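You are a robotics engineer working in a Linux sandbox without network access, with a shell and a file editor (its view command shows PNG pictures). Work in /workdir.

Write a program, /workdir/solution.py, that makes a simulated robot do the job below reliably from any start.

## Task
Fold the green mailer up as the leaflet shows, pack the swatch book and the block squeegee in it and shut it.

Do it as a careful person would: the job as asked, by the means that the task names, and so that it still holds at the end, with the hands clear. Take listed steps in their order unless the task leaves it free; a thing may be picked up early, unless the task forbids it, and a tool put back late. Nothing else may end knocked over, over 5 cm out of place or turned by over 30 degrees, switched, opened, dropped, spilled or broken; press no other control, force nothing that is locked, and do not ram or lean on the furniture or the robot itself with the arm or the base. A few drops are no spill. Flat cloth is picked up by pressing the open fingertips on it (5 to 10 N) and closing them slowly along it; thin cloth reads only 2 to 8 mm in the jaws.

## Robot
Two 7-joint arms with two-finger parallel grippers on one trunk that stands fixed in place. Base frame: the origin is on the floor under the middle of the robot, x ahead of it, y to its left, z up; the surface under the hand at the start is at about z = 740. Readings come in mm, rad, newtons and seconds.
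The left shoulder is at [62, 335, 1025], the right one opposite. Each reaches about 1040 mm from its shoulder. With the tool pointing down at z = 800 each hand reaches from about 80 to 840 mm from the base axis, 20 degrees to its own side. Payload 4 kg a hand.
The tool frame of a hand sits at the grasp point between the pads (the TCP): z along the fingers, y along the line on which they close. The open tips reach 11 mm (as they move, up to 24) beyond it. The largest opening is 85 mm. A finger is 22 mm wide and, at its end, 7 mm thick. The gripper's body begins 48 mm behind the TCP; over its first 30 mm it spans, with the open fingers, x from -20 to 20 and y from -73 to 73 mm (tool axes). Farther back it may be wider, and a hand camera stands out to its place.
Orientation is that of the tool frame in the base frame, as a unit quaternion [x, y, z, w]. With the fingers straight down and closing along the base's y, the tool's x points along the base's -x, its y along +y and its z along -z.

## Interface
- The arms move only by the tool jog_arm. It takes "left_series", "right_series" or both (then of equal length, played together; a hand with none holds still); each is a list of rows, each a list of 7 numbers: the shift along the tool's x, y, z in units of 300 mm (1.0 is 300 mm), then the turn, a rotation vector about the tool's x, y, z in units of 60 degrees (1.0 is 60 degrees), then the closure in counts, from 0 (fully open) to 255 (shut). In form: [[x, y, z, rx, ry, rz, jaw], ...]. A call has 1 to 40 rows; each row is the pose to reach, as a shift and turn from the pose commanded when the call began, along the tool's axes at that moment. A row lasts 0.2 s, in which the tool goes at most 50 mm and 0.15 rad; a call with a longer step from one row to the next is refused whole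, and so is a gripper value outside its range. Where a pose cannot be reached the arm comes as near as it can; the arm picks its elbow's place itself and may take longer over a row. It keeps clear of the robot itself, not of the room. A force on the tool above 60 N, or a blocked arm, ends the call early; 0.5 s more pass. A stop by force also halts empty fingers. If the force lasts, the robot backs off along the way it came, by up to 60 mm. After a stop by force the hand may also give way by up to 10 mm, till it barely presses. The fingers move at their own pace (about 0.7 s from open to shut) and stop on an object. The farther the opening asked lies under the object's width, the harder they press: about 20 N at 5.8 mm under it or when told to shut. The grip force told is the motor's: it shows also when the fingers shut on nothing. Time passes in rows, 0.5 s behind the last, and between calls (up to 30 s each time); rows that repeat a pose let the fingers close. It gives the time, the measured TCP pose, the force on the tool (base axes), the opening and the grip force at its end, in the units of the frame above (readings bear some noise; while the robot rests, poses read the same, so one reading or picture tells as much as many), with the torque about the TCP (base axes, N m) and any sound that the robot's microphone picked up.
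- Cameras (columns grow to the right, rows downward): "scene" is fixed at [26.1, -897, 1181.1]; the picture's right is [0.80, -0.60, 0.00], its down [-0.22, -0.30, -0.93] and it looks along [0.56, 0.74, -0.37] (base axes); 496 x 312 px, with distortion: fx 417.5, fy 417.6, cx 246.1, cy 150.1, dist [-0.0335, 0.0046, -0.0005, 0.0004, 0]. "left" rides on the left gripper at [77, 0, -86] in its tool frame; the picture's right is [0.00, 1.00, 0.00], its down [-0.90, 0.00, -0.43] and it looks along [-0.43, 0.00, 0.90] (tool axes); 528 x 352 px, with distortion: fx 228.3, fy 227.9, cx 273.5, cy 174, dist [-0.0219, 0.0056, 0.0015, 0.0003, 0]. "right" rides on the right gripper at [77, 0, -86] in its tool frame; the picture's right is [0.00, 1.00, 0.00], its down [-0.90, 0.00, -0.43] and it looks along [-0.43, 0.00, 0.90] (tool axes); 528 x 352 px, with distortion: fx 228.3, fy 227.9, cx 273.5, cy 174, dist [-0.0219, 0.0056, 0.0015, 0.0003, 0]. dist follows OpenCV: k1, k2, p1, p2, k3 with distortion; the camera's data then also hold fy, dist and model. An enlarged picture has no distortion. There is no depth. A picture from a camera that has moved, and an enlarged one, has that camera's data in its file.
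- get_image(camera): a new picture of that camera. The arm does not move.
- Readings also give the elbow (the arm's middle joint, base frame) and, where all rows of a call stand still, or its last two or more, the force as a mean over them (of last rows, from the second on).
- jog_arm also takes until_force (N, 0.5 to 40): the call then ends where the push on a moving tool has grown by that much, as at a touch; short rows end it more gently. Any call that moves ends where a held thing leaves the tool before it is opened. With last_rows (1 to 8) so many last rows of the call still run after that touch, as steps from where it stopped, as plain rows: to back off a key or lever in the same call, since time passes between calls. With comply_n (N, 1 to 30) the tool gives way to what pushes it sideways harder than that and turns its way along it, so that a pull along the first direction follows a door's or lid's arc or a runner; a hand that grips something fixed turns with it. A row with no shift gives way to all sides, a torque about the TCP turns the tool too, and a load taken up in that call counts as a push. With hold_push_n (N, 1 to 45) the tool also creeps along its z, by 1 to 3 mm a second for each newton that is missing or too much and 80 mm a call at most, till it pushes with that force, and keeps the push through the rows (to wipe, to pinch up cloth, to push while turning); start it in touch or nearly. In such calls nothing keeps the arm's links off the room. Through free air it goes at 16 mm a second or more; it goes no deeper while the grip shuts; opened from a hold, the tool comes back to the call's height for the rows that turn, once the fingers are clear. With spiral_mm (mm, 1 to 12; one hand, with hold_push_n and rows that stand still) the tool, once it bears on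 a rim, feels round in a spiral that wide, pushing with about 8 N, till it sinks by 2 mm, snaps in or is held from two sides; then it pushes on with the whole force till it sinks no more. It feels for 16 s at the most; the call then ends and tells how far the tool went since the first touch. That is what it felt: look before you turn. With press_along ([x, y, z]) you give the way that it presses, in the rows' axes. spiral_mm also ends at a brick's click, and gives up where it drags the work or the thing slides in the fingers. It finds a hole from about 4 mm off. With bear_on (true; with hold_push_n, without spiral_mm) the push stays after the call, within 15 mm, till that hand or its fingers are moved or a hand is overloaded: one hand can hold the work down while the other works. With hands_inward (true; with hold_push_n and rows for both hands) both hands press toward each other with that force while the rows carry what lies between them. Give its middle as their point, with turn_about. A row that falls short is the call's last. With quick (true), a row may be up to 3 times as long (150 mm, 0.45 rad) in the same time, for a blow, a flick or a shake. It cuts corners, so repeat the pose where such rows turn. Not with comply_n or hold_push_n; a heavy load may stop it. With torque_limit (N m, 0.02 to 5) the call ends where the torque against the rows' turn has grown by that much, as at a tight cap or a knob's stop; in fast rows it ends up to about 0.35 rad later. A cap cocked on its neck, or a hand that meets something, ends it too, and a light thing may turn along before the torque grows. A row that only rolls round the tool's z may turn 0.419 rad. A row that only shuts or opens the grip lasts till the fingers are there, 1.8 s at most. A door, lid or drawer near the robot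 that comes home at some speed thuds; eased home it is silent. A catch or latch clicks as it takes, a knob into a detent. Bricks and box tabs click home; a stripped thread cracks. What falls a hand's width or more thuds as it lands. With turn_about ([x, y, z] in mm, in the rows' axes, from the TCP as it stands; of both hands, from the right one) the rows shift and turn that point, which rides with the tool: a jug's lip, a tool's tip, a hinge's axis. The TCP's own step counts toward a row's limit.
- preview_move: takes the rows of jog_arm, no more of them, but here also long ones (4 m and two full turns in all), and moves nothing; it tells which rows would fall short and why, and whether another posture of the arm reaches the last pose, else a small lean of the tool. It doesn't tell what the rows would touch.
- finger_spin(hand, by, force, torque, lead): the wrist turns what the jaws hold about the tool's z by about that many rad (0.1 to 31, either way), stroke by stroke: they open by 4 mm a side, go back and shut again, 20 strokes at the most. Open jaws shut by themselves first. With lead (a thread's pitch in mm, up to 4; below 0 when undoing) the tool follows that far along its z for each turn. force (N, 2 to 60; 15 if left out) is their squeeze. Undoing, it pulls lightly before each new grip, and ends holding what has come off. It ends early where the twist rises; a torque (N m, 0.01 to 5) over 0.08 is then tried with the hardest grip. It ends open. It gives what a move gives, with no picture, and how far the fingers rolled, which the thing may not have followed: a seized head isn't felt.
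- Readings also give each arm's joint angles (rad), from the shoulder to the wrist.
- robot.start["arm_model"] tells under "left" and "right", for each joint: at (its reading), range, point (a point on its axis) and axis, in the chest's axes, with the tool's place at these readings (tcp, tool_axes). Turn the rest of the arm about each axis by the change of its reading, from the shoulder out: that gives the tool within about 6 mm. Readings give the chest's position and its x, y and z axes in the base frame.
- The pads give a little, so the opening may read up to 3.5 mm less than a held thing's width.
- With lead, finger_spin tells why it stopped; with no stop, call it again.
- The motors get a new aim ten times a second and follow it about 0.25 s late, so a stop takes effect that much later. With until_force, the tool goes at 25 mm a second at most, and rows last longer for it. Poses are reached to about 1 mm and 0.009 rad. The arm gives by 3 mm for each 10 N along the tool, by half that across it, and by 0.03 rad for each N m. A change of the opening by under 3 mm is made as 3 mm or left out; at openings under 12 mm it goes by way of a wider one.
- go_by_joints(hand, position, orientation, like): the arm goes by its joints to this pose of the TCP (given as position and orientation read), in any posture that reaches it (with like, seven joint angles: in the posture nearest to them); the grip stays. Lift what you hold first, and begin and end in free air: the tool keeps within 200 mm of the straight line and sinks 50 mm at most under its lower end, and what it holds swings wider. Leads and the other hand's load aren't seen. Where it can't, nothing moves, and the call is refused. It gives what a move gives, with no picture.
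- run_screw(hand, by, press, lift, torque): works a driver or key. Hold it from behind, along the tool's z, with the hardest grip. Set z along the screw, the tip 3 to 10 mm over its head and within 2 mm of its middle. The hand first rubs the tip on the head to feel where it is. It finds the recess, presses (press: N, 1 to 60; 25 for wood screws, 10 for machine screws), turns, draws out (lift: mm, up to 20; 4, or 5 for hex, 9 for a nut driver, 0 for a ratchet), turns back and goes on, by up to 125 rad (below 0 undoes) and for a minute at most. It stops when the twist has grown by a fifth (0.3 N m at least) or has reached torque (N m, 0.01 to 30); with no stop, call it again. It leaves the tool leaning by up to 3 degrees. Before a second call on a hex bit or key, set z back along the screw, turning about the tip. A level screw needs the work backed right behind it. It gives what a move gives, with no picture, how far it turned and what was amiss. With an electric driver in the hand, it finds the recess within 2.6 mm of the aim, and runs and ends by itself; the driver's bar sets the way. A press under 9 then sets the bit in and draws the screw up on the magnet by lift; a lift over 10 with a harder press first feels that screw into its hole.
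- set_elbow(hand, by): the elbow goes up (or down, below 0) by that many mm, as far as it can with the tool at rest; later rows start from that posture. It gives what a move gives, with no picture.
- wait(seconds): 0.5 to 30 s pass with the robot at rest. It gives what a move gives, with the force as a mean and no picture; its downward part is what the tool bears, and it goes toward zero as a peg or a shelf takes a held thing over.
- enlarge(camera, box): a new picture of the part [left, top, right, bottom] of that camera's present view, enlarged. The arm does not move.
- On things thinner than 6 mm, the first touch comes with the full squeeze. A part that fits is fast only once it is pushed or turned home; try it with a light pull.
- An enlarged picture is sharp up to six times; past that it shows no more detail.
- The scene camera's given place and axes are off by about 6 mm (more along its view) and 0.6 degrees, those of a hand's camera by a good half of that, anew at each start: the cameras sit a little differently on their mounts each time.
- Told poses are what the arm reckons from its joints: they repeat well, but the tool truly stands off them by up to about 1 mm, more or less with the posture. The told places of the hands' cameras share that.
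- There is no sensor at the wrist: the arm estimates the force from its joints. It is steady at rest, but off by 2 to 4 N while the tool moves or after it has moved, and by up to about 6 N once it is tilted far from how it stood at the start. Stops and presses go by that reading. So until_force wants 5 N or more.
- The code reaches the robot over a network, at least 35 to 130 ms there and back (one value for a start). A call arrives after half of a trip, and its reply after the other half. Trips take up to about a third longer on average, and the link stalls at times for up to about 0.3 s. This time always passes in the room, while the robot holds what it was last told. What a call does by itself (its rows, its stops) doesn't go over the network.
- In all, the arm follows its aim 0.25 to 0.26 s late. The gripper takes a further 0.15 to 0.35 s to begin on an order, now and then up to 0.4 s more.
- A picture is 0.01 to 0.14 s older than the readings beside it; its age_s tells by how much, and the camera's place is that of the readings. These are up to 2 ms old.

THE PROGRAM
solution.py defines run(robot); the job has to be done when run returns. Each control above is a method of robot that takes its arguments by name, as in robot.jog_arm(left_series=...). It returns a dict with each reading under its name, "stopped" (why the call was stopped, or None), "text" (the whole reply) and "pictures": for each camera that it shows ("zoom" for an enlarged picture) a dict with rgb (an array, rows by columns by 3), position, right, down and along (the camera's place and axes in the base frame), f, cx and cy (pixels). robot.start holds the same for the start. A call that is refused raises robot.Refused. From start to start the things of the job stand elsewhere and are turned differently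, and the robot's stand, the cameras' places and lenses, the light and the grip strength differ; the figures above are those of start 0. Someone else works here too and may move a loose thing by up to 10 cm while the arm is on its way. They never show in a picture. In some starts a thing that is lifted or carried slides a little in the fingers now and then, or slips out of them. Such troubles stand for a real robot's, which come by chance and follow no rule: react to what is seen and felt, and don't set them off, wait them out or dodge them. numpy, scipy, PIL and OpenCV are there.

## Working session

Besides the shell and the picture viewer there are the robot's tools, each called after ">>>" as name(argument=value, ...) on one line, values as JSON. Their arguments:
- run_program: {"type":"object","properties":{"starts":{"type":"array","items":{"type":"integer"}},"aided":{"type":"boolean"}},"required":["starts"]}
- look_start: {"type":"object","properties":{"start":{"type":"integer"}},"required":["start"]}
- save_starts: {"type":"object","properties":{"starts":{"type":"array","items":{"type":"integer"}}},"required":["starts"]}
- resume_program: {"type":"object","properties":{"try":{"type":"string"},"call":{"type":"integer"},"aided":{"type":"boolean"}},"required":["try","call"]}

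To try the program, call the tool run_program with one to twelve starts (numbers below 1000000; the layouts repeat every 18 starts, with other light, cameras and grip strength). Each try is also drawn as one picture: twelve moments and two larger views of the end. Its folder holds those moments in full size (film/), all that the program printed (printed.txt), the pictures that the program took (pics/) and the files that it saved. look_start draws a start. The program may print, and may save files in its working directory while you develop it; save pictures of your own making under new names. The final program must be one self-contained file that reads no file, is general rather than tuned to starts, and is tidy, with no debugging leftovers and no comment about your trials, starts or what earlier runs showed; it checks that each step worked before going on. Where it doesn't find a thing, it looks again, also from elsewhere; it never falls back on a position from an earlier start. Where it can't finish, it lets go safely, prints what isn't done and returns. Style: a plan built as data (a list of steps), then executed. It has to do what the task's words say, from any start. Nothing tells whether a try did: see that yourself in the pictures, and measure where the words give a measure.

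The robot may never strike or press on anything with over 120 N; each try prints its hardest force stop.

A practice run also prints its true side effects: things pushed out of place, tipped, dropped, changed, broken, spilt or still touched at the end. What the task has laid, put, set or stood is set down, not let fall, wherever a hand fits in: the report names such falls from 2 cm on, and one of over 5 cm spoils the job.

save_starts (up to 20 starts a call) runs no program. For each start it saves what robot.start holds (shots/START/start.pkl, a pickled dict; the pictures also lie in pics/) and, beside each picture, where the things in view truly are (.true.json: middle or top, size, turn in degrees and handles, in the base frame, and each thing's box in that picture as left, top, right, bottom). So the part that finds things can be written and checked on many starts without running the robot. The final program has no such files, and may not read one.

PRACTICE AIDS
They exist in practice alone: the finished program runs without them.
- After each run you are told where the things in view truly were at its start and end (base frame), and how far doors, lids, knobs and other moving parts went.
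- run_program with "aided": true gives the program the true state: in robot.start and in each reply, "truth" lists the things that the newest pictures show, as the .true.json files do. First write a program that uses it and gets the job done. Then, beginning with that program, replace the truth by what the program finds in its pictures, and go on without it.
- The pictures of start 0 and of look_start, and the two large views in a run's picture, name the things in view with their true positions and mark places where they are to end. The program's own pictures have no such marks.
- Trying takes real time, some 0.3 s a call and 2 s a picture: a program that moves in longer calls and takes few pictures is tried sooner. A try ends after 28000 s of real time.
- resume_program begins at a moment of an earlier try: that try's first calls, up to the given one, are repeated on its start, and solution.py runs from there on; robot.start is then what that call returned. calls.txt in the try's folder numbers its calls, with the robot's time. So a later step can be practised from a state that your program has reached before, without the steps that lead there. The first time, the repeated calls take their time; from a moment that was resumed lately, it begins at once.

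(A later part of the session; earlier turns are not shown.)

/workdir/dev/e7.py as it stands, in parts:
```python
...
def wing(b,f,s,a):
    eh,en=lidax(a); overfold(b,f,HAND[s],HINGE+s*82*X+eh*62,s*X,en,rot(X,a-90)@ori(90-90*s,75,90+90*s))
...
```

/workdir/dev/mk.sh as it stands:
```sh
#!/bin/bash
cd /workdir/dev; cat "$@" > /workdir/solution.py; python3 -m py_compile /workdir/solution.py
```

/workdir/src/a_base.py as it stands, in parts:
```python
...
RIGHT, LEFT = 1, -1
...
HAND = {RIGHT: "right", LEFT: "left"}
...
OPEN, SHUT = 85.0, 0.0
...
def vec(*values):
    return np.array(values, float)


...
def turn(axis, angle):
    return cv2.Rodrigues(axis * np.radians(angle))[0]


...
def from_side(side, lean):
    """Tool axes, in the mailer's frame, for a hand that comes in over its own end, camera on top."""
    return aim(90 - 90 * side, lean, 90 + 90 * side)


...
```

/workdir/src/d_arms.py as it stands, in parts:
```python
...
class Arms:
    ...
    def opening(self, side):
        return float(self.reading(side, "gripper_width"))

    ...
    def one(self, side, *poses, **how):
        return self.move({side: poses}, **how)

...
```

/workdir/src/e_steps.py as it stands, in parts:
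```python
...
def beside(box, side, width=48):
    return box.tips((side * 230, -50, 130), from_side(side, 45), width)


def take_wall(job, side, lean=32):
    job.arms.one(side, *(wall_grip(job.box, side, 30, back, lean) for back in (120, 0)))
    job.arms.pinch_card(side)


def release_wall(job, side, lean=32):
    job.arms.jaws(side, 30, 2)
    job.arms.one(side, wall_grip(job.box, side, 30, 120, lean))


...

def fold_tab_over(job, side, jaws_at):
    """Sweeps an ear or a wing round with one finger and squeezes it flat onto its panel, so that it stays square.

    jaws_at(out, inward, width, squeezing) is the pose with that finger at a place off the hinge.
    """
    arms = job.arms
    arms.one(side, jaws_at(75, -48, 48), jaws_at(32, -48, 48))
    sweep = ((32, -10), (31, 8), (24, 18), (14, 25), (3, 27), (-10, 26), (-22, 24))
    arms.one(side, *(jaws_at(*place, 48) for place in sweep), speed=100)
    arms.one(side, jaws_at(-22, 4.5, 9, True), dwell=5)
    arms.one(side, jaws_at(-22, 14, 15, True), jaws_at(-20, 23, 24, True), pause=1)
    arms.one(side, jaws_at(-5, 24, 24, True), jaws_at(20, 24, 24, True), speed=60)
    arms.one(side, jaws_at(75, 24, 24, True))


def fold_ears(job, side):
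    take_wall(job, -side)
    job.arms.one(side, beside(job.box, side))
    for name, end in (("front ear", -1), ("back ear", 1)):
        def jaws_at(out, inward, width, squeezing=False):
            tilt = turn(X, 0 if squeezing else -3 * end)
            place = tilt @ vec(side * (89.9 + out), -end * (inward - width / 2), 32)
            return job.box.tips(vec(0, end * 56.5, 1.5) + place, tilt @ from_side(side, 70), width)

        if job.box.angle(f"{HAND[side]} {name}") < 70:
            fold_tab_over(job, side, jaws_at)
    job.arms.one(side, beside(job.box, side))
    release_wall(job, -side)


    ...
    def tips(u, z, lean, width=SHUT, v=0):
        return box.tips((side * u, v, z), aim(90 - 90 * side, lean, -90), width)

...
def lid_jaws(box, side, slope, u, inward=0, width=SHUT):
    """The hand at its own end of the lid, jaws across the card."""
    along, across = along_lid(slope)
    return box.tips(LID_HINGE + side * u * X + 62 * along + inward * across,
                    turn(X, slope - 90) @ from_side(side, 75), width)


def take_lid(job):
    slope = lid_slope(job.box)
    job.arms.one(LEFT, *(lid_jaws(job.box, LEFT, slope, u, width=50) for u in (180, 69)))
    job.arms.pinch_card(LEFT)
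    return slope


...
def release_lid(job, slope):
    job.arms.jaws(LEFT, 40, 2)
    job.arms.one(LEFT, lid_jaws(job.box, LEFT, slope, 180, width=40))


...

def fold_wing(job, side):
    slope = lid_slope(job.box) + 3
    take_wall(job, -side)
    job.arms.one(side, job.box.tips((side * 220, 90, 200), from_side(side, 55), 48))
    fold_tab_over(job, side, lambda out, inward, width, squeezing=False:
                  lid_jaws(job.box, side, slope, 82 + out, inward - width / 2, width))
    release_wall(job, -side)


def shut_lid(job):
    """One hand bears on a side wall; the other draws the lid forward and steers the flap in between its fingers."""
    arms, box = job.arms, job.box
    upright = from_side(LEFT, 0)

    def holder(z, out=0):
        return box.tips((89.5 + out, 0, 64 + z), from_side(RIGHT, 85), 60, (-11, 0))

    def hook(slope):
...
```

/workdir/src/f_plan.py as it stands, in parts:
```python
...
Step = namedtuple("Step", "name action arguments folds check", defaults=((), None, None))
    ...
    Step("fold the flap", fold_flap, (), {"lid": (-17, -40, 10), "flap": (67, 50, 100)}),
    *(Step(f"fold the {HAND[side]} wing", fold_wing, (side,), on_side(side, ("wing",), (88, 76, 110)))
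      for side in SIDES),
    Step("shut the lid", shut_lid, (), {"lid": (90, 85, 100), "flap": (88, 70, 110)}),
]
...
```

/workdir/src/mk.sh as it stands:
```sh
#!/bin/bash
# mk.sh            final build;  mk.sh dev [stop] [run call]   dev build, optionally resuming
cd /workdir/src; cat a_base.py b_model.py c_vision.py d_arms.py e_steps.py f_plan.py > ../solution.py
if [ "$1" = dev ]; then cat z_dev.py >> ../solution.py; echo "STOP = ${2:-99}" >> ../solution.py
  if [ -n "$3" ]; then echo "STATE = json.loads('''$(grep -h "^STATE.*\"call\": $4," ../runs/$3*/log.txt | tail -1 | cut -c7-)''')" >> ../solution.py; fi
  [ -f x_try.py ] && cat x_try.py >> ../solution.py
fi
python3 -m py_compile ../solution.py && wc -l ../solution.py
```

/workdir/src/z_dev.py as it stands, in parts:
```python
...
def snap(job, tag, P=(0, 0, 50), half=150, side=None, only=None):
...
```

View /workdir/runs/042_start9/film.png

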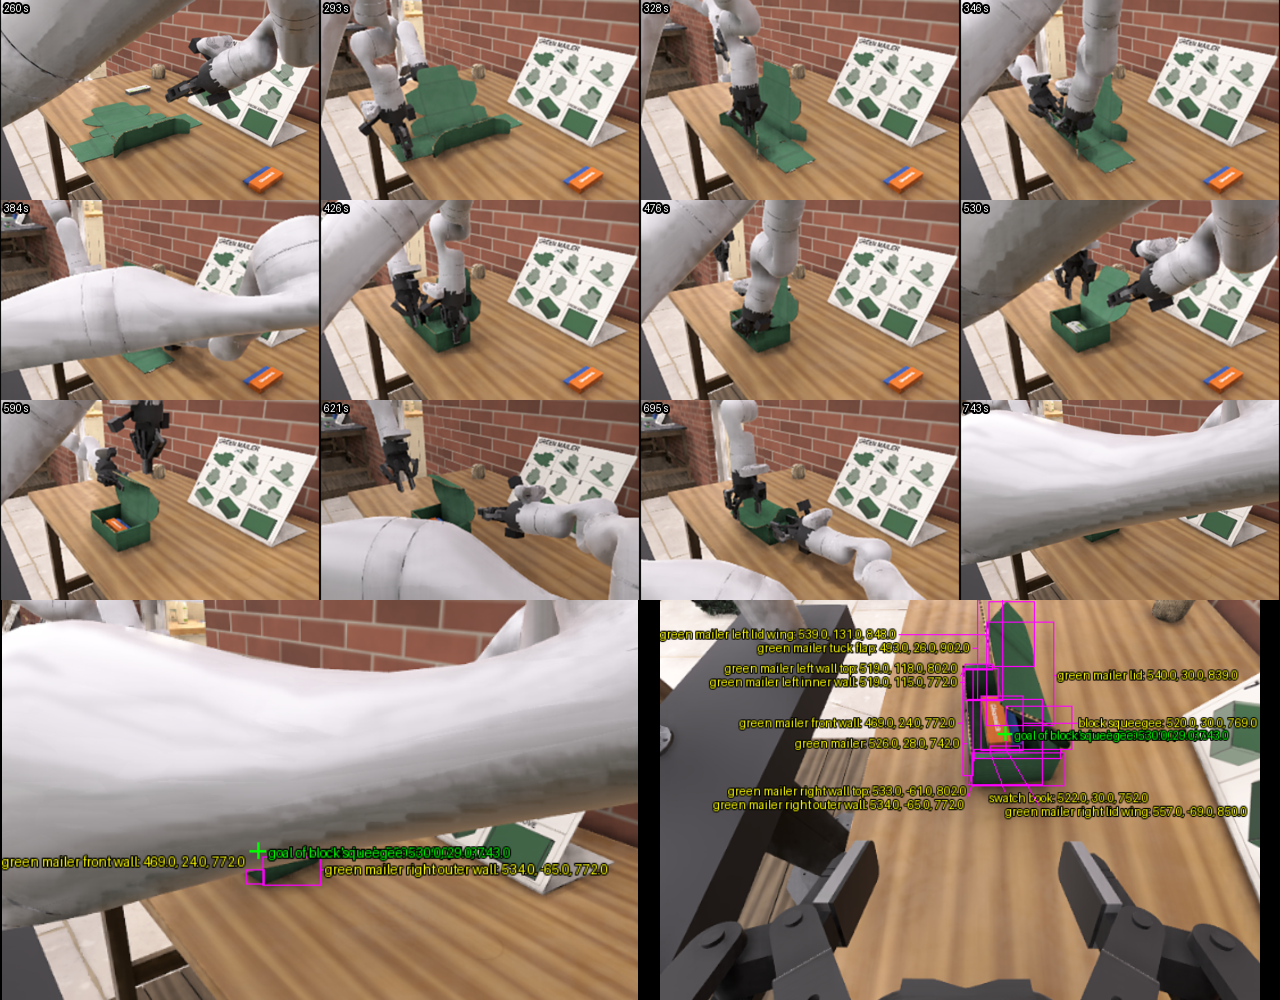

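```bash
cd /workdir; ls runs/042_start9/pics | grep png | tr '\n' ' '; grep -E "^(5[89]|6[0-9]|7[0-9]|8[0-5]) " runs/042_start9/log.txt | sed 's/q\[[^]]*\]//g' | cut -c1-170; grep -n "def wing" -A10 runs/027_start17/solution.py;  grep -n "def lidgrip" -A5 runs/027_start17/solution.py
```

```text
332_left.png 345_right.png 346_left.png 348_left.png 359_right.png 360_left.png 362_left.png 365_right.png 376_right.png 377_left.png 379_right.png 392_right.png 393_left.png 407_right.png 408_left.png 421_right.png 422_left.png 437_right.png 438_left.png 452_right.png 453_left.png 468_right.png 469_left.png 471_right.png 472_left.png 474_right.png 475_left.png 58 take_wall t=603.4 l [418.2  52.8 791.6] F[-0.9  1.5  0.5] w29.6  | r [ 476.2 -244.   946.3] F[-2.8 -0.3  0.6] w85.1 
59 jaws t=605.4 l [418.3  52.9 791.9] F[-0.9  2.7  3.7] w3.0  | r [ 476.1 -243.9  946.3] F[-3.  -0.3  0.6] w85.1 
60 fold_wing t=607.3 l [418.4  53.  791.9] F[0.8 1.7 0.1] w3.0  | r [ 561.2 -236.5  952. ] F[-3.4 -2.   1.9] w48.5 
61 fold_tab_over t=609.1 l [418.4  52.9 791.9] F[ 0.7 -1.   1.7] w3.0  | r [ 614.2 -135.2  853.2] F[-2.8 -2.8  1.2] w48.5 
62 fold_tab_over t=611.3 l [420.8  58.4 793.8] F[-2.2  4.8  2.4] w3.3  | r [545.7 -86.9 869.9] F[-0.6 -6.9  0.6] w48.8 
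63 fold_tab_over t=613.8 l [419.3  53.5 792.9] F[-0.7  2.7  4.6] w3.3  | r [544.7 -83.4 869. ] F[-2.2 -2.5  3.8] w8.1 
64 fold_tab_over t=615.2 l [418.6  53.3 792.8] F[-1.3  3.   4.3] w3.3  | r [533.3 -84.5 871.2] F[-0.2 -0.4  2.6] w24.1 
65 fold_tab_over t=616.9 l [419.1  53.1 792.7] F[-0.8  2.3  4. ] w3.0  | r [ 532.4 -124.3  871.5] F[-0.9 -0.2  0. ] w24.1 
66 fold_tab_over t=617.9 l [419.6  53.1 792.8] F[-0.6  1.9  3.6] w3.0  | r [ 531.4 -179.   871.6] F[-1.7 -2.3  1. ] w24.1 
67 jaws t=619.5 l [418.4  52.8 791.7] F[0.4 1.5 0.4] w30.0  | r [ 531.8 -179.2  871.4] F[-2.  -2.6  0.5] w24.1 
68 release_wall t=621.4 l [417.5 115.  893.3] F[-0.4  0.4  0.5] w30.0  | r [ 531.8 -179.2  871.5] F[-3.  -1.7  1.2] w24.1 
69 views_from t=623.0 l [474.5 243.5 947.1] F[ 0.  -0.1  0.7] w85.1  | r [ 475.1 -243.8  945.4] F[-0.9 -0.8  1.5] w85.1 
72 take_wall t=625.5 l [474.7 243.6 946.9] F[ 0.4  1.1 -0.4] w85.1  | r [418.  -48.1 790.9] F[-1.5  0.1  0.9] w30.3 
73 jaws t=627.5 l [474.7 243.3 946.9] F[ 0.5  1.1 -0.3] w85.1  | r [418.6 -48.6 791.1] F[-1.8  0.7  1. ] w3.0 
74 fold_wing t=629.4 l [568.5 238.6 952.9] F[-0.7  0.3  1. ] w48.1  | r [418.8 -48.6 791.1] F[-3.2 -0.6  3.1] w3.0 
75 fold_tab_over t=631.0 l [596.4 135.6 880.5] F[ 0.1 -0.8  0.1] w48.1  | r [418.8 -48.5 791.1] F[-3.6  0.2  0.5] w3.0 
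76 fold_tab_over t=633.2 l [530.1  94.7 870.9] F[ 5.9 20.1  6.1] w48.5  | r [419.6 -57.2 791.8] F[ -4.7 -16.4   5.6] w3.3 
77 fold_tab_over t=635.0 l [524.7  85.6 870.9] F[1.4 0.1 1.9] w9.2  | r [418.2 -48.9 791. ] F[-2.  -1.4  1.9] w3.0 
78 fold_tab_over t=636.4 l [514.8  87.  869.2] F[ 3.8 -0.6  2.2] w23.7  | r [417.2 -48.8 790.9] F[-3.6 -1.9  2.8] w3.3 
79 fold_tab_over t=638.0 l [513.  127.5 868.7] F[ 1.7 -2.1  1. ] w24.1  | r [418.9 -48.9 790.9] F[-2.3  0.2  2.5] w3.3 
80 fold_tab_over t=639.7 l [513.8 180.6 868.8] F[ 1.2 -0.7  0.5] w24.4  | r [419.  -48.8 790.9] F[-1.   0.7  2.6] w3.0 
81 jaws t=641.3 l [513.8 180.6 868.7] F[ 1.  -0.5  0.4] w24.4  | r [419.  -48.9 791. ] F[-1.2  0.3  2.1] w30.0 
82 release_wall t=642.5 l [513.6 181.  868.8] F[ 1.3 -0.7  0.9] w24.4  | r [ 416.2 -112.3  893. ] F[-0.7 -0.3  0.5] w30.0 
83 views_from t=644.1 l [475.2 243.3 946.6] F[ 0.4 -0.1  0.2] w85.1  | r [ 474.6 -243.9  946. ] F[-2.2 -1.1 -0.3] w84.7 
248:def wing(b,f,s,a):
249-    eh,en=lidax(a); overfold(b,f,HAND[s],HINGE+s*82*X+eh*62,s*X,en,rot(X,a-90)@ori(90-90*s,75,90+90*s))
250-def flap(b,f,s,a):
251-    eh,en=lidax(a); overfold(b,f,HAND[s],HINGE+s*20*X+eh*109.5,eh,en,rot(X,a-90)@ori(90-90*s,0,90+90*s))
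252-def takelid(b,f,s,a):
253-    h=HAND[s]; b.go({h:lidgrip(f,s,a,170,J(50))},{h:lidgrip(f,s,a,69,J(50))}); b.go({h:lidgrip(f,s,a)},{'n':3})
254-def swing(b,f,s,a0,a1): b.go(*[{HAND[s]:lidgrip(f,s,a)} for a in np.linspace(a0,a1,12)],{'n':2})
255-def droplid(b,f,s,a):
256-    h=HAND[s]; b.go({h:lidgrip(f,s,a,69,J(40))},{'n':2},{h:lidgrip(f,s,a,170,J(40))})
257-def pack(b,f,s,name,w,z):
258-    h=HAND[s]; b.go({h:(V(480,-350*s,950),rot(Z,-45*s)@DOWN,0)}); t=b.truth(b.r.get_image(camera=h))[name]; b.n+=1
240:def lidgrip(f,s,a,u=69,jaw=255):
241-    eh,en=lidax(a); return f.tip(HINGE+s*u*X+eh*62,rot(X,a-90)@ori(90-90*s,75,90+90*s),jaw)
242-def overfold(b,f,h,O,eo,en,R):
243-    P=lambda o,n,W=48: f.tip(O+eo*o+en*(n-W/2),R,J(W))
244-    b.go({h:P(75,-48)},{h:P(32,-48)},*[{h:P(*k),'v':100} for k in ((32,-10),(31,8),(24,18))]); f.snap('half',(0,50,120),170)
245-    b.go(*[{h:P(*k),'v':100} for k in ((14,25),(3,27),(-10,26),(-22,24))]); f.snap('round',(0,50,120),170)
```

```bash
cd /workdir; sed -n 245,247p runs/027_start17/solution.py; for r in 027 031; do sed -n '/^def run/,$p' runs/${r}_start17/solution.py | cut -c1-260; cut -c1-200 runs/${r}_start17/printed.txt | sed 's/ [lr][ibfo][we]=[0-9]*//g; s/ [lr]wt=[0-9]*//g' | head -24; done; python3 - <<'EOF'
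import cv2,numpy as np
d='/workdir/runs/042_start9/pics/'
ims=[cv2.imread(d+n+'.png') for n in ('392_right','393_left','421_right','422_left')]
cv2.imwrite('/tmp/a.png',np.vstack([np.hstack(ims[:2]),np.hstack(ims[2:])]))
EOF
```

```text
    b.go(*[{h:P(*k),'v':100} for k in ((14,25),(3,27),(-10,26),(-22,24))]); f.snap('round',(0,50,120),170)
    b.go({h:P(-22,4.5,9)},{'n':5}); w=b.last[h+'_gripper_width']
    b.go({h:P(-22,14,15)},{'n':1},{h:P(-20,23,24)},{'n':1},{h:P(-5,24,24)},{h:P(20,24,24),'v':60},{h:P(75,24,24)}); f.snap(f'folded {w}',(0,50,120),170)
def run(robot):
    b=Bot(robot); f=Fr(b,(481,-16),-90); b.cmd['left'][2]=255; b.cmd['right'][2]=J(48)
    b.go({'right':f.tip((150,60,260),ori(0,0,-90))}); flap(b,f,1,85)
    b.go({'right':f.tip((220,90,220),ori(0,45,180),J(48))}); wing(b,f,1,85)
    b.go({'right':f.tip((200,-60,170),ori(0,45,180),J(30))}); take(b,f,1); droplid(b,f,-1,80); T=f.snap('lid free')
    wing(b,f,-1,76)
    b.go({'left':f.tip((-200,100,260),ori(0,0,0),J(50))})
4 flap over rF[ 2.5 -6.   4.5] e[-0.8 -2.6  1.7] bw=90 llw=-1 l=-6 tf=160  box [487.0, -18.0, 741.0] -88.0 tilt 0
6 flap free bw=91 fw=89 llw=-1 l=-6 tf=89  box [486.0, -18.0, 742.0] -89.0 tilt 0
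9 half llw=4 l=-7 rlw=27 tf=89  box [477.0, -13.0, 742.0] -93.0 tilt 0
11 round llw=1 l=-7 rlw=135 tf=89  box [482.0, -14.0, 742.0] -91.0 tilt 0
14 folded 8.4 bw=91 l=-7 rlw=88 tf=89  box [483.0, -16.0, 741.0] -90.0 tilt 0
19 lid free bw=91 fw=90 rlw=88  box [481.0, -16.0, 742.0] -90.0 tilt 0
21 half bw=91 fw=91 llw=15 l=-3 rlw=88  box [480.0, -16.0, 743.0] -89.0 tilt 2
23 round fw=90 llw=119 l=-15 tf=89  box [484.0, -21.0, 742.0] -92.0 tilt 0
26 folded 7.3 bw=91 fw=89 llw=89 rlw=88  box [481.0, -16.0, 742.0] -90.0 tilt 0
def run(robot):
    b=Bot(robot); f=Fr(b,(481,-16),-90); b.cmd['left'][2]=255; b.cmd['right'][2]=J(48)
    b.go({'right':f.tip((150,60,260),ori(0,0,-90))}); flap(b,f,1,85,128)
    b.go({'right':f.tip((220,90,220),ori(0,45,180),J(48))}); wing(b,f,1,85)
    b.go({'right':f.tip((200,-60,170),ori(0,45,180),J(30))}); take(b,f,1); droplid(b,f,-1,80)
    wing(b,f,-1,76)
    b.go({'left':f.tip((-200,100,280),ori(0,0,0),J(50))}); drop(b,f,1); print('ready',b.n)
    close(b,f,-1); h='left'; C=(0,0,90); R=ori(0,0,0); print('in',b.n)
    b.go({h:f.tip((0,-30,72),R,J(70))},{h:f.tip((0,-30,58),R,J(70))},{'n':2},v=40); f.snap('down',C,150,h=h)
    b.go({h:f.tip((0,-30,110),R,J(70))},{'n':4},v=40); T=f.snap('free',C,150,h=h)
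    if T['lid']['now']>65:
        b.go({h:f.tip((0,-40,110),R)},{'n':2},{h:f.tip((0,-40,56),R)},{'n':3},v=40); f.snap('press',C,150,h=h)
        b.go({h:f.tip((0,-40,150),R),'right':backstop(f,1,20,100)},{'n':30},v=60); f.snap('free',C,150,h=h)
4 flap over rF[ 1.7 -1.9  4.5] e[-0.2 -0.5  1.2] bw=91 fw=89 llw=1 l=-6 tf=124  box [482.0, -16.0, 741.0] -91.0 tilt 0
6 flap free bw=91 fw=89 l=-6 tf=67  box [483.0, -17.0, 741.0] -90.0 tilt 0
12 folded 8.9 bw=91 llw=1 l=-7 rlw=88 tf=67  box [483.0, -16.0, 742.0] -90.0 tilt 0
21 folded 8.9 bw=91 fw=89 llw=87 l=-17 rlw=87  box [481.0, -16.0, 741.0] -90.0 tilt 0
ready 23
  SHORT ['left hand out of reach, approached as far as the arm can: row 5 (row 5: joint 6 at its end (1 is at the shoulder); short by 27.0 mm and 0.07 rad)']
  SHORT ['left hand out of reach, approached as far as the arm can: row 2 (row 2: joint 6 at its end (1 is at the shoulder); short by 31.0 mm and 0.052 rad)']
  SHORT ['left hand out of reach, approached as far as the arm can: row 6 (row 6: joint 6 at its end (1 is at the shoulder); short by 13.0 mm and 0.035 rad)']
27 {'a': 105, 'ph': 68, 'wide': 30} lF[-1.   1.  -1.9] e[0. 0. 0.] bw=91 fw=89 llw=87 l=-17 rlw=87 tf=67  box [481.0, -16.0, 741.0] -90.0 tilt 0 left hand out
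29 {'a': 122, 'ph': 68, 'wide': 5} lF[ 0.1  1.8 -0.6] e[-0.8 -0.5  0.1] bw=91 fw=89 llw=87 l=-15 rlw=87 tf=74  box [424.0, -22.0, 741.0] -90.0 tilt 0
31 {'a': 137, 'ph': 110} lF[-1.7  2.8 13.9] e[ 0.1  3.7 10.3] bw=91 fw=89 llw=87 l=-7 rlw=87 tf=94  box [418.0, -22.0, 741.0] -90.0 tilt 0
33 {'a': 154, 'ph': 110} lF[-4.4  7.8 35.8] e[ 1.8 10.2 25.2] bw=91 fw=90 llw=87 l=-9 rlw=87 tf=114  box [418.0, -22.0, 741.0] -90.0 tilt 0
35 {'a': 162, 'ph': 104, 'rB': 27} lF[-6.  10.3 43.2] e[ 1.9 13.7 31.5] bw=91 fw=90 llw=87 l=-9 rlw=87 tf=114  box [418.0, -22.0, 741.0] -90.0 tilt 0
in 35
  stopped: stopped in row 3 (left hand): the force on the tool passed its limit a
37 down lF[-0.1  0.   1.1] e[0. 0. 0.] bw=91 fw=90 llw=87 l=-7 rlw=86 tf=109  box [421.0, -22.0, 741.0] -90.0 tilt 0 stops so far: 1, the hardest at 60 N stop
  stopped: stopped in row 5 (left hand): the held thing left the tool; the comman
40 free lF[-0.6  2.8  2.1] e[-0.6  0.8  0.5] bw=91 fw=90 llw=87 l=-2 rlw=85 tf=101  box [419.0, -20.0, 741.0] -89.0 tilt 0 stops so far: 1, the hardest at 60 
```

View /tmp/a.png

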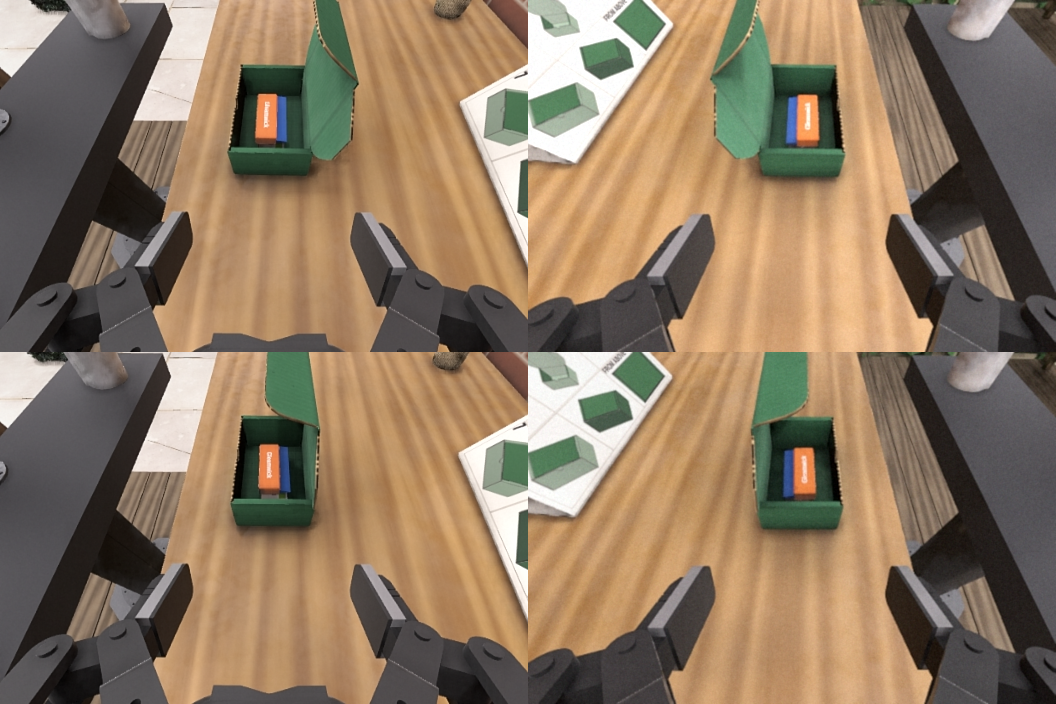

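```bash
cd /workdir/src
python3 - <<'EOF'
s=open('e_steps.py').read()
a=s.index("def fold_tab_over"); b=s.index("def fold_ears")
s=s[:a]+'''def fold_tab_over(job, side, jaws_at):
    """Sweeps an ear or a wing round with one finger and pinches it flat onto its panel, so that it will stay square.

    jaws_at(out, inward, width) is the pose with that finger at a place off the hinge.
    """
    arms = job.arms
    arms.one(side, jaws_at(75, -48, 48), jaws_at(32, -48, 48))
    sweep = ((32, -10), (31, 8), (24, 18), (14, 25), (3, 27), (-10, 26), (-22, 24))
    arms.one(side, *(jaws_at(*place, 48) for place in sweep), speed=100)
    arms.one(side, jaws_at(-22, 1.5, SHUT), dwell=5)
    print('pinch', arms.opening(side))


def release_tab(job, side, jaws_at):
    job.arms.one(side, jaws_at(-22, 14, 15), jaws_at(-20, 23, 24), pause=2)
    job.arms.one(side, jaws_at(20, 24, 24), speed=60)
    job.arms.one(side, jaws_at(75, 24, 24))


'''+s[b:]
s=s.replace('''        def jaws_at(out, inward, width, squeezing=False):
            tilt = turn(X, 0 if squeezing else -3 * end)
            place = tilt @ vec(side * (89.9 + out), -end * (inward - width / 2), 32)
            return job.box.tips(vec(0, end * 56.5, 1.5) + place, tilt @ from_side(side, 70), width)
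''','''        def jaws_at(out, inward, width):
            place = side * (89.9 + out), end * (57 - inward + width / 2), 33.5
            return job.box.tips(place, from_side(side, 70), width)
''')
s=s.replace('''            fold_tab_over(job, side, jaws_at)
    job.arms.one(side, beside''','''            fold_tab_over(job, side, jaws_at)
            release_tab(job, side, jaws_at)
    job.arms.one(side, beside''')
a=s.index("def fold_wing"); b=s.index("def shut_lid")
s=s[:a]+'''def fold_wings(job):
    """The lid gives way unless it is held: each hand holds it while the other folds its wing."""
    def jaws_of(side):
        return lambda out, inward, width: lid_jaws(job.box, side, slope, 82 + out, inward - width / 2, width)

    slope = take_lid(job)
    fold_tab_over(job, RIGHT, jaws_of(RIGHT))
    snap(job, 'right', (0, 50, 120), 170, RIGHT, 'bw l rlw llw')
    release_lid(job, slope)
    fold_tab_over(job, LEFT, jaws_of(LEFT))
    snap(job, 'left', (0, 50, 120), 170, LEFT, 'bw l rlw llw')
    release_tab(job, LEFT, jaws_of(LEFT))
    job.arms.one(LEFT, beside(job.box, LEFT))
    take_wall(job, LEFT)
    release_tab(job, RIGHT, jaws_of(RIGHT))
    release_wall(job, LEFT)


'''+s[b:]
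open('e_steps.py','w').write(s)
s=open('f_plan.py').read()
a=s.index('    *(Step(f"fold the {HAND[side]} wing"'); b=s.index('    Step("shut the lid"')
s=s[:a]+'''    Step("fold the wings", fold_wings, (),
         {"lid": (-17, -40, 10), **{f"{hand} wing": (88, 76, 110) for hand in HAND.values()}}),
'''+s[b:]
open('f_plan.py','w').write(s)
EOF
echo "ATTEMPTS = 1" > x_try.py; ./mk.sh dev 16 042 347
```

```text
1257 ../solution.py
```

>>> resume_program(try="042_start9", call=347, aided=true)

```text
start 9: the program ran to its end; ended at 672 s after 41 calls; force stops 0; side effects: none; picture: runs/043_start9/film.png
truly, at the start (base frame, mm): green mailer middle [527.0, -115.0, 741.0], turned -109.0 degrees; swatch book middle [651.0, 229.0, 749.0], turned -71.0 degrees; green mailer inside top [531.0, -116.0, 743.0], turned -109.0 degrees; block squeegee middle [637.0, -317.0, 748.0], turned -63.0 degrees; green mailer left inner wall middle [589.0, 66.0, 741.0], turned to 0.0 degrees (shut 90.0, open 0.0); green mailer left wall top middle [578.0, 35.0, 741.0], turned to 0.0 degrees (shut 90.0, open 0.0); green mailer left front ear middle [483.0, 22.0, 741.0], turned to -0.0 degrees (shut 90.0, open 0.0); green mailer left outer wall middle [567.0, 3.0, 741.0], turned to -0.0 degrees (shut 90.0, open 0.0); green mailer right inner wall middle [466.0, -296.0, 741.0], turned to 0.0 degrees (shut 90.0, open 0.0); green mailer right wall top middle [477.0, -264.0, 741.0], turned to 0.0 degrees (shut 90.0, open 0.0); green mailer right outer wall middle [487.0, -232.0, 741.0], turned to -0.0 degrees (shut 90.0, open 0.0); green mailer right front ear middle [409.0, -196.0, 741.0], turned to -0.0 degrees (shut 90.0, open 0.0); green mailer left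 back ear middle [646.0, -34.0, 741.0], turned to 0.0 degrees (shut 90.0, open 0.0); green mailer right back ear middle [572.0, -251.0, 741.0], turned to 0.0 degrees (shut 90.0, open 0.0); green mailer front wall middle [445.0, -87.0, 741.0], turned to 0.0 degrees (shut 90.0, open 0.0); green mailer right lid wing middle [658.0, -269.0, 741.0], turned to 0.0 degrees (shut 90.0, open 0.0)
truly, at the end (base frame, mm): green mailer left wall top middle [475.0, 90.0, 802.0], turned to 92.3 degrees (shut 90.0, open 0.0); green mailer right wall top middle [470.0, -90.0, 802.0], turned to 92.9 degrees (shut 90.0, open 0.0); green mailer left outer wall middle [476.0, 93.0, 772.0], turned to 89.6 degrees (shut 90.0, open 0.0); green mailer left lid wing middle [476.0, 81.0, 778.0], turned to 91.5 degrees (shut 90.0, open 0.0); green mailer left inner wall middle [475.0, 86.0, 772.0], turned to 87.0 degrees (shut 90.0, open 0.0); green mailer right outer wall middle [470.0, -94.0, 772.0], turned to 89.6 degrees (shut 90.0, open 0.0); green mailer right inner wall middle [470.0, -86.0, 772.0], turned to 86.5 degrees (shut 90.0, open 0.0); green mailer right lid wing middle [471.0, -77.0, 778.0], turned to 103.2 degrees (shut 90.0, open 0.0); green mailer lid middle [473.0, 0.0, 800.0], turned to 91.4 degrees (shut 90.0, open 0.0); green mailer tuck flap middle [419.0, 2.0, 771.0], turned to 88.1 degrees (shut 90.0, open 0.0); green mailer front wall middle [416.0, 2.0, 772.0], turned to 89.4 degrees (shut 90.0, open 0.0); green mailer back wall middle [529.0, -2.0, 772.0], turned to 91.0 degrees (shut 90.0, open 0.0)
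truly, parts that move: green mailer left inner wall turns from 90 (shut) to 0 (open) degrees: 0 at the start, 0 to 87 on the way, 87 at the end; green mailer left wall top turns from 90 (shut) to 0 (open) degrees: 0 at the start, 0 to 93 on the way, 92.3 at the end; green mailer left front ear turns from 90 (shut) to 0 (open) degrees: -0 at the start, -0 to 89.5 on the way, 89.5 at the end; green mailer left outer wall turns from 90 (shut) to 0 (open) degrees: -0 at the start, -0 to 89.6 on the way, 89.6 at the end; green mailer right inner wall turns from 90 (shut) to 0 (open) degrees: 0 at the start, 0 to 86.5 on the way, 86.5 at the end; green mailer right wall top turns from 90 (shut) to 0 (open) degrees: 0 at the start, 0 to 93.2 on the way, 92.9 at the end; green mailer right outer wall turns from 90 (shut) to 0 (open) degrees: -0 at the start, -0 to 90.4 on the way, 89.6 at the end; green mailer right front ear turns from 90 (shut) to 0 (open) degrees: -0 at the start, -0 to 89.9 on the way, 89.5 at the end
pinch 6.3
354 right F[ 2.2 -5.8  0.9] e[-1.1 -0.5 -0.4] w6.3 bw=91 l=-16 rlw=172 [474.0, 0.0] -91.0 
pinch 5.9
360 left F[1.4 1.8 1.2] e[ 0.6 -0.2 -0.8] w5.9 bw=90 llw=172 l=-17 rlw=172 [474.0, 1.0] -91.0 
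[374] 640s 14 fold_wings F7 [472.5   1.1 -91.3] e[ 0.5  1.1 -0.3] n329 m[0.049] l=-16/-17 rw=103/104 lw=93/92
    32 shut_lid stopped in row 24 (left hand): the held thing left the tool; the commanded 
[388] 671s 15 shut_lid F20 [472.9   0.9 -91.8] e[-0.1  0.9  0.2] n363 m[0.013] l=89/91 f=88/88
DONE
```

View /workdir/runs/043_start9/film.png

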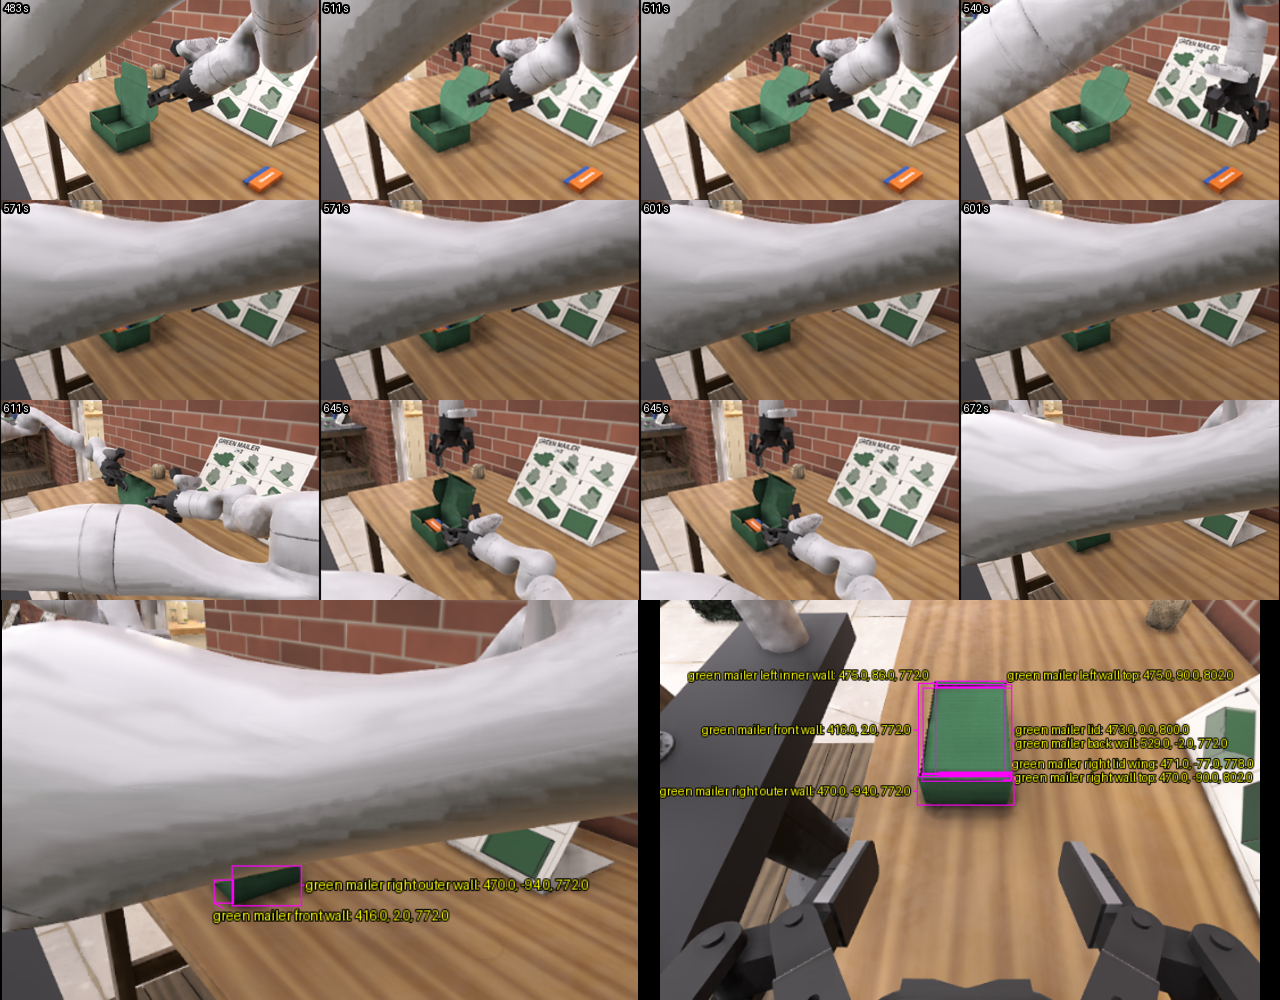

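```bash
cd /workdir; grep -E "slide_blank|^item" runs/037_start9/log.txt | sed 's/q\[[^]]*\]//g' | cut -c1-150 | head -50; cat src/t_mock.py
```

```text
item swatch book [658.8 226.2 -70. ] true [651.0, 229.0, 749.0] -71.0 tilt 0
item block squeegee [ 636.1 -313.3  -62.8] true [637.0, -317.0, 748.0] -63.0 tilt 0
item swatch book [653.4 228.9 -70.6] true [651.0, 229.0, 749.0] -71.0 tilt 0
item block squeegee [ 635.7 -313.8  -63.3] true [637.0, -317.0, 748.0] -63.0 tilt 0
item swatch book [746.9 297.8  -0.6] true [738.0, 300.0, 749.0] 180.0 tilt 0
item block squeegee [ 642.  -417.8    0. ] true [644.0, -421.0, 748.0] 0.0 tilt 0
35 slide_blank t=65.5 l [614.  -37.6 788.7] F[-0.5  0.   1. ] w0.0  | r [ 523.5 -215.5  788.7] F[-1.6  0.   0.9] w0.0 
36 slide_blank t=66.9 l [614.4 -37.1 766.9] F[-2.9  1.8  9.7] w0.0  | r [ 523.2 -215.6  766.7] F[-3.6 -0.3 13.3] w0.0 
37 slide_blank t=72.0 l [486.6  89.9 766.8] F[4.  1.5 7.6] w0.0  | r [572.5 -89.8 767.1] F[-4.7 -5.  13.3] w0.0 
38 slide_blank t=73.8 l [482.4  88.4 787.7] F[-1.1  0.6 -0.6] w0.0  | r [573.2 -88.4 788.6] F[ 0.8 -1.6 -1.3] w0.0 
39 slide_blank t=75.9 l [573.7  88.6 788.5] F[-0.1  0.  -0.7] w0.0  | r [481.6 -88.8 789. ] F[2.5 0.3 0.1] w0.0 
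40 slide_blank t=77.3 l [573.   88.7 766.4] F[-4.2  2.1 13.5] w0.0  | r [482.6 -87.8 766.8] F[-1.9 -0.9 12.4] w0.0 
41 slide_blank t=80.3 l [487.6  89.  766.7] F[5.1 2.5 9.3] w0.0  | r [572.6 -89.1 766.7] F[-5.7 -3.7 14.5] w0.0 
42 slide_blank t=81.2 l [482.3  88.7 788.6] F[-2.1  0.7 -0.5] w0.0  | r [573.  -88.4 788.4] F[-0.2  0.9  1.5] w0.0 
43 slide_blank t=84.4 l [528.3 200.2 950.9] F[ 0.1  0.6 -1. ] w85.1  | r [ 527.4 -200.2  950.7] F[-0.2  1.1  1.1] w85.1 
item swatch book [746.9 297.3  -0.6] true [738.0, 300.0, 749.0] 180.0 tilt 0
item block squeegee [ 641.6 -417.8    0. ] true [644.0, -421.0, 748.0] 0.0 tilt 0
50 slide_blank t=96.2 l [610.4  98.4 787.4] F[-0.9  1.   1.4] w0.0  | r [531.3 -84.  788.6] F[1.2 1.3 2.1] w0.0 
51 slide_blank t=97.6 l [610.3  98.9 766.6] F[-4.7  3.6 11.8] w0.0  | r [531.1 -83.2 766.8] F[-3.8 -2.  14.8] w0.0 
52 slide_blank t=101.6 l [493.7  92.1 766.8] F[ 3.7  4.3 10.2] w0.0  | r [565.5 -92.1 766.7] F[-7.1 -5.4 13.4] w0.0 
53 slide_blank t=102.6 l [488.3  91.1 788.5] F[-0.4  0.  -0.1] w0.0  | r [567.  -91.9 788.5] F[ 1.  -0.4  0.9] w0.0 
54 slide_blank t=105.7 l [527.8 200.2 951.2] F[-2.4  0.3  0.5] w85.1  | r [ 527.2 -200.5  950.3] F[-1.1  2.4 -1.4] w85.1 
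item swatch book [747.3 297.3  -0.6] true [738.0, 300.0, 749.0] 180.0 tilt 0
item block squeegee [ 642.  -417.3   -0.6] true [644.0, -421.0, 748.0] 0.0 tilt 0
61 slide_blank t=117.2 l [559.8 104.5 787.9] F[-0.3 -0.5  0.3] w0.0  | r [517.3 -89.3 789.1] F[-0.5  0.8  3.6] w0.0 
62 slide_blank t=118.6 l [560.1 105.  766.6] F[-2.2  2.2 11.7] w0.0  | r [518.  -90.1 766.9] F[-2.7 -2.9 13.8] w0.0 
63 slide_blank t=122.2 l [512.7  97.5 766.6] F[ 5.3  1.7 10.4] w0.0  | r [546.9 -96.5 766.8] F[-10.2  -3.3  14.3] w0.0 
64 slide_blank t=123.2 l [506.7  96.8 788.2] F[-0.4  0.1  0.4] w0.0  | r [548.8 -97.2 788.7] F[1.1 0.6 1.6] w0.0 
65 slide_blank t=126.1 l [528.2 199.8 951.3] F[0.6 0.8 0.1] w85.1  | r [ 527.6 -200.4  951.4] F[0.5 1.1 0.5] w84.7 
item swatch book [747.8 297.3  -0.6] true [738.0, 300.0, 749.0] 180.0 tilt 0
item block squeegee [ 642.4 -417.8    0. ] true [644.0, -421.0, 748.0] 0.0 tilt 0
72 slide_blank t=137.4 l [545.8 102.6 788.1] F[-0.6  0.3 -0.5] w0.0  | r [517.8 -93.7 788.4] F[-0.3 -0.3 -0.1] w0.0 
73 slide_blank t=138.8 l [544.7 103.  766.8] F[-6.6  1.3 12.8] w0.0  | r [518.  -93.9 767. ] F[-4.7 -3.  15.9] w0.0 
74 slide_blank t=142.4 l [519.9  98.1 766.7] F[5.9 1.3 9.6] w0.0  | r [539.4 -97.4 766.9] F[-7.3 -1.1 15.4] w0.0 
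75 slide_blank t=143.4 l [514.1  97.9 788.7] F[-0.2 -0.2 -1.2] w0.0  | r [540.9 -99.  788.4] F[ 1.7 -0.9 -1. ] w0.0 
76 slide_blank t=145.9 l [528.1 199.6 951.3] F[-0.2  0.7 -0.9] w85.1  | r [ 527.8 -200.3  951.2] F[-0.7  0.9  0.1] w85.1 
item swatch book [748.2 297.8  -1.1] true [738.0, 300.0, 749.0] 180.0 tilt 0
item block squeegee [ 641.6 -417.3   -0.6] true [644.0, -421.0, 748.0] 0.0 tilt 0
83 slide_blank t=157.2 l [540.2 101.9 788.5] F[-1.1  0.7 -0.3] w0.0  | r [521.2 -94.9 789.3] F[0.4 1.5 0.3] w0.0 
84 slide_blank t=158.5 l [539.8 101.7 767.1] F[-3.5  0.3 11.3] w0.0  | r [521.7 -95.7 767.1] F[-2.3 -0.8 13.2] w0.0 
85 slide_blank t=162.1 l [524.6  98.7 766.9] F[ 5.6 -0.1  8.8] w0.0  | r [534.7 -97.9 766.9] F[-8.  -1.  12.5] w0.0 
86 slide_blank t=163.1 l [519.   98.5 788.5] F[-0.7  0.1 -0.6] w0.0  | r [537.1 -99.2 788.5] F[-0.6  1.4  0.2] w0.0 
87 slide_blank t=165.7 l [527.9 199.  950.7] F[-0.2 -0.1 -0.9] w84.7  | r [ 527.8 -199.5  951.5] F[-0.5 -0.1 -1.9] w85.1 
item swatch book [748.2 298.2   0. ] true [738.0, 300.0, 749.0] 180.0 tilt 0
item block squeegee [ 642.  -418.2    0. ] true [644.0, -421.0, 748.0] 0.0 tilt 0
94 slide_blank t=176.8 l [537.  101.3 787.8] F[-0.9  1.   0. ] w0.0  | r [524.3 -96.8 788.9] F[ 1.4 -0.1  1.7] w0.0 
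95 slide_blank t=178.1 l [536.7 101.1 766.9] F[-5.   3.8 13.4] w0.0  | r [524.7 -96.7 766.9] F[-3.2 -1.8 14.4] w0.0 
96 slide_blank t=181.7 l [527.3  99.  766.8] F[5.3 0.3 7.5] w0.0  | r [531.4 -98.1 767. ] F[-7.9 -1.4 14.7] w0.0 
97 slide_blank t=182.7 l [521.9  98.9 788. ] F[-0.2  0.5 -0.6] w0.0  | r [534.1 -99.4 788.6] F[1.2 0.  0.5] w0.0 
98 slide_blank t=185.5 l [527.6 200.1 951. ] F[ 0.3  0.6 -1. ] w84.7  | r [ 527.5 -199.8  951.5] F[ 0.3 -0.4 -1.1] w84.7 
import sys,traceback; sys.path.insert(0,'../dev')
import model as m
exec(''.join(open(f).read() for f in ('a_base.py','b_model.py','c_vision.py','d_arms.py','e_steps.py','f_plan.py')))
np.set_printoptions(precision=1,suppress=True,linewidth=200)
XM=float(sys.argv[1]); REC=[]
class Mock:
    Refused=KeyError
    def __init__(s):
        s.P={'left':Pose(vec(500,200,1020),aim(0,0,180),85),'right':Pose(vec(500,-200,1020),aim(0,0,180),85)}; s.grip=3; s.start=s.rep()
    def rep(s,text=''):
        r={'stopped':None,'text':text}
        for h,p in s.P.items(): r[h+'_position']=p.position; r[h+'_orientation']=Rotation.from_matrix(p.axes).as_quat(); r[h+'_gripper_width']=max(p.width,s.grip)
        return r
    def go_by_joints(s,hand,position,orientation,like): s.P[hand]=Pose(vec(*position),Rotation.from_quat(orientation).as_matrix(),85); return s.rep()
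    def jog_arm(s,left_series=None,right_series=None,**k):
        st=[f for f in traceback.extract_stack() if f.name not in('move','one','both','play','jog_arm','jaws','pinch_card')]; P0=dict(s.P)
        for i in range(len(left_series or right_series)):
            for h,ser in (('left',left_series),('right',right_series)):
                if ser:
                    r=vec(*ser[i]); p=Pose(P0[h].position+P0[h].axes@r[:3]*300,P0[h].axes@Rotation.from_rotvec(r[3:6]*np.radians(60)).as_matrix(),85*(1-r[6]/255))
                    assert np.linalg.norm(p.position-s.P[h].position)<50 and np.linalg.norm(turn_between(p,s.P[h]))<.15
                    s.P[h]=p
            REC.append((CUR,f'{st[-1].name}:{st[-1].lineno}',dict(s.P),job.box))
        return s.rep('heard: click, click' if st[-1].name=='roll_side_wall' and 'speed=40' in LINES[st[-1].lineno-1] else '')
LINES=''.join(open(f).read() for f in ('a_base.py','b_model.py','c_vision.py','d_arms.py','e_steps.py','f_plan.py')).split('\n')
Job.views=lambda s,sides=SIDES:[]
def look(s,e): s.stand_by(); s.box=s.box.bent(e)
Job.look=look
find_item=lambda v,item,around,*a: vec(*around)
rb=Mock(); job=Job(rb); job.middle=XM; job.box=Mailer((XM,-45,0)); job.places={BOOK.name:vec(600,360,0),SQUEEGEE.name:vec(600,-360,0)}
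for CUR,st in enumerate(PLAN):
    rb.grip=st.arguments[0].width if st.action is pack else 3
    if st.action is lay_out:
        job.overview(); job.box=Mailer((XM+40,-200,112)); slide_blank(job,np.array([(XM+40,-200),(XM,-200),(XM,0),(XM,0)])); job.box=Mailer((XM,-45,-112)); slide_blank(job,np.array([(XM,0)]*4)); job.box=Mailer((XM,-45,0)); job.overview()
    elif st.action is calibrate: job.views_from(140,230,0,camera=180,ahead=-30); job.views_from(170,300,25); job.views_from(140,230,0,camera=0,ahead=30); job.stand_by()
    else:
        a=attempt(job,st)
        if a: print(st.name,a)
print(len(REC),'rows')
q={h:np.array(POSTURE) for h in HAND.values()}; last={}; out={}; low=[]
K={'fw':'front wall','bw':'back wall','l':'lid','tf':'flap'}
for c,h in (('r','right'),('l','left')): K.update({c+'fe':h+' front ear',c+'be':h+' back ear',c+'lw':h+' wing',c+'ow':h+' outer wall',c+'wt':h+' wall top',c+'iw':h+' inner wall'})
for n,(cur,tag,P,box) in enumerate(REC):
    o=out.setdefault((cur,tag),{})
    for h,p in P.items():
        if h in last and np.allclose(last[h].position,p.position) and np.allclose(last[h].axes,p.axes): continue
        q[h],e,_=m.ik(h,p.position,p.axes,q[h],it=40 if h not in last else 10); last[h]=p; lim=np.array(m.AM[h]['range']); mg=np.minimum(q[h]-lim[:,0],lim[:,1]-q[h])
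        if e>1.5 or mg.min()<.12: o[h[0]+'ik']=f'{e:.0f}/j{mg.argmin()+1}:{mg.min():.2f}'
        G=m.cloud((p.position,p.axes,255*(1-p.width/85)))
        if cur>2 and PLAN[cur].action is not pack: low.append(G[G[:,2]<TABLE+26][::7])
        if len(sys.argv)>2 and any(t in tag for t in('views_from','check_packed','carry','pick_up')):
            Mz=turn(Z,box.place[2]); c=m.clear((Mz.T@(p.position-box.at((0,0,0))),Mz.T@p.axes,255*(1-p.width/85)),{k:box.bent({k:v[0] for k,v in (PLAN[cur].folds or {}).items()}).angle(v) for k,v in K.items()},15)
            if c: o['box']=min(o.get('box',(99,)),min((v,k) for k,v in c.items()))
    if n%3==0:
        d=m.hh(*[(p.position,p.axes,255*(1-p.width/85)) for p in P.values()]) if np.linalg.norm(P['left'].position-P['right'].position)<330 else 99
        if d<35: o['hh']=min(o.get('hh',99),round(d))
for k,o in out.items():
    if o: print(k,o)
G=np.vstack(low)-vec(XM,0,TABLE); G=G[np.hypot(G[:,0],G[:,1])>275]
for z in (17,21,26):
    g=G[G[:,2]<z]; print(z,len(g),g.min(0) if len(g) else '',g.max(0) if len(g) else '')
for z in (19,24): print(z,[(x,int(abs(G[(G[:,2]<z)&(abs(G[:,0]-x)<=10)][:,1]).max(initial=0))) for x in range(-200,201,20)])
```

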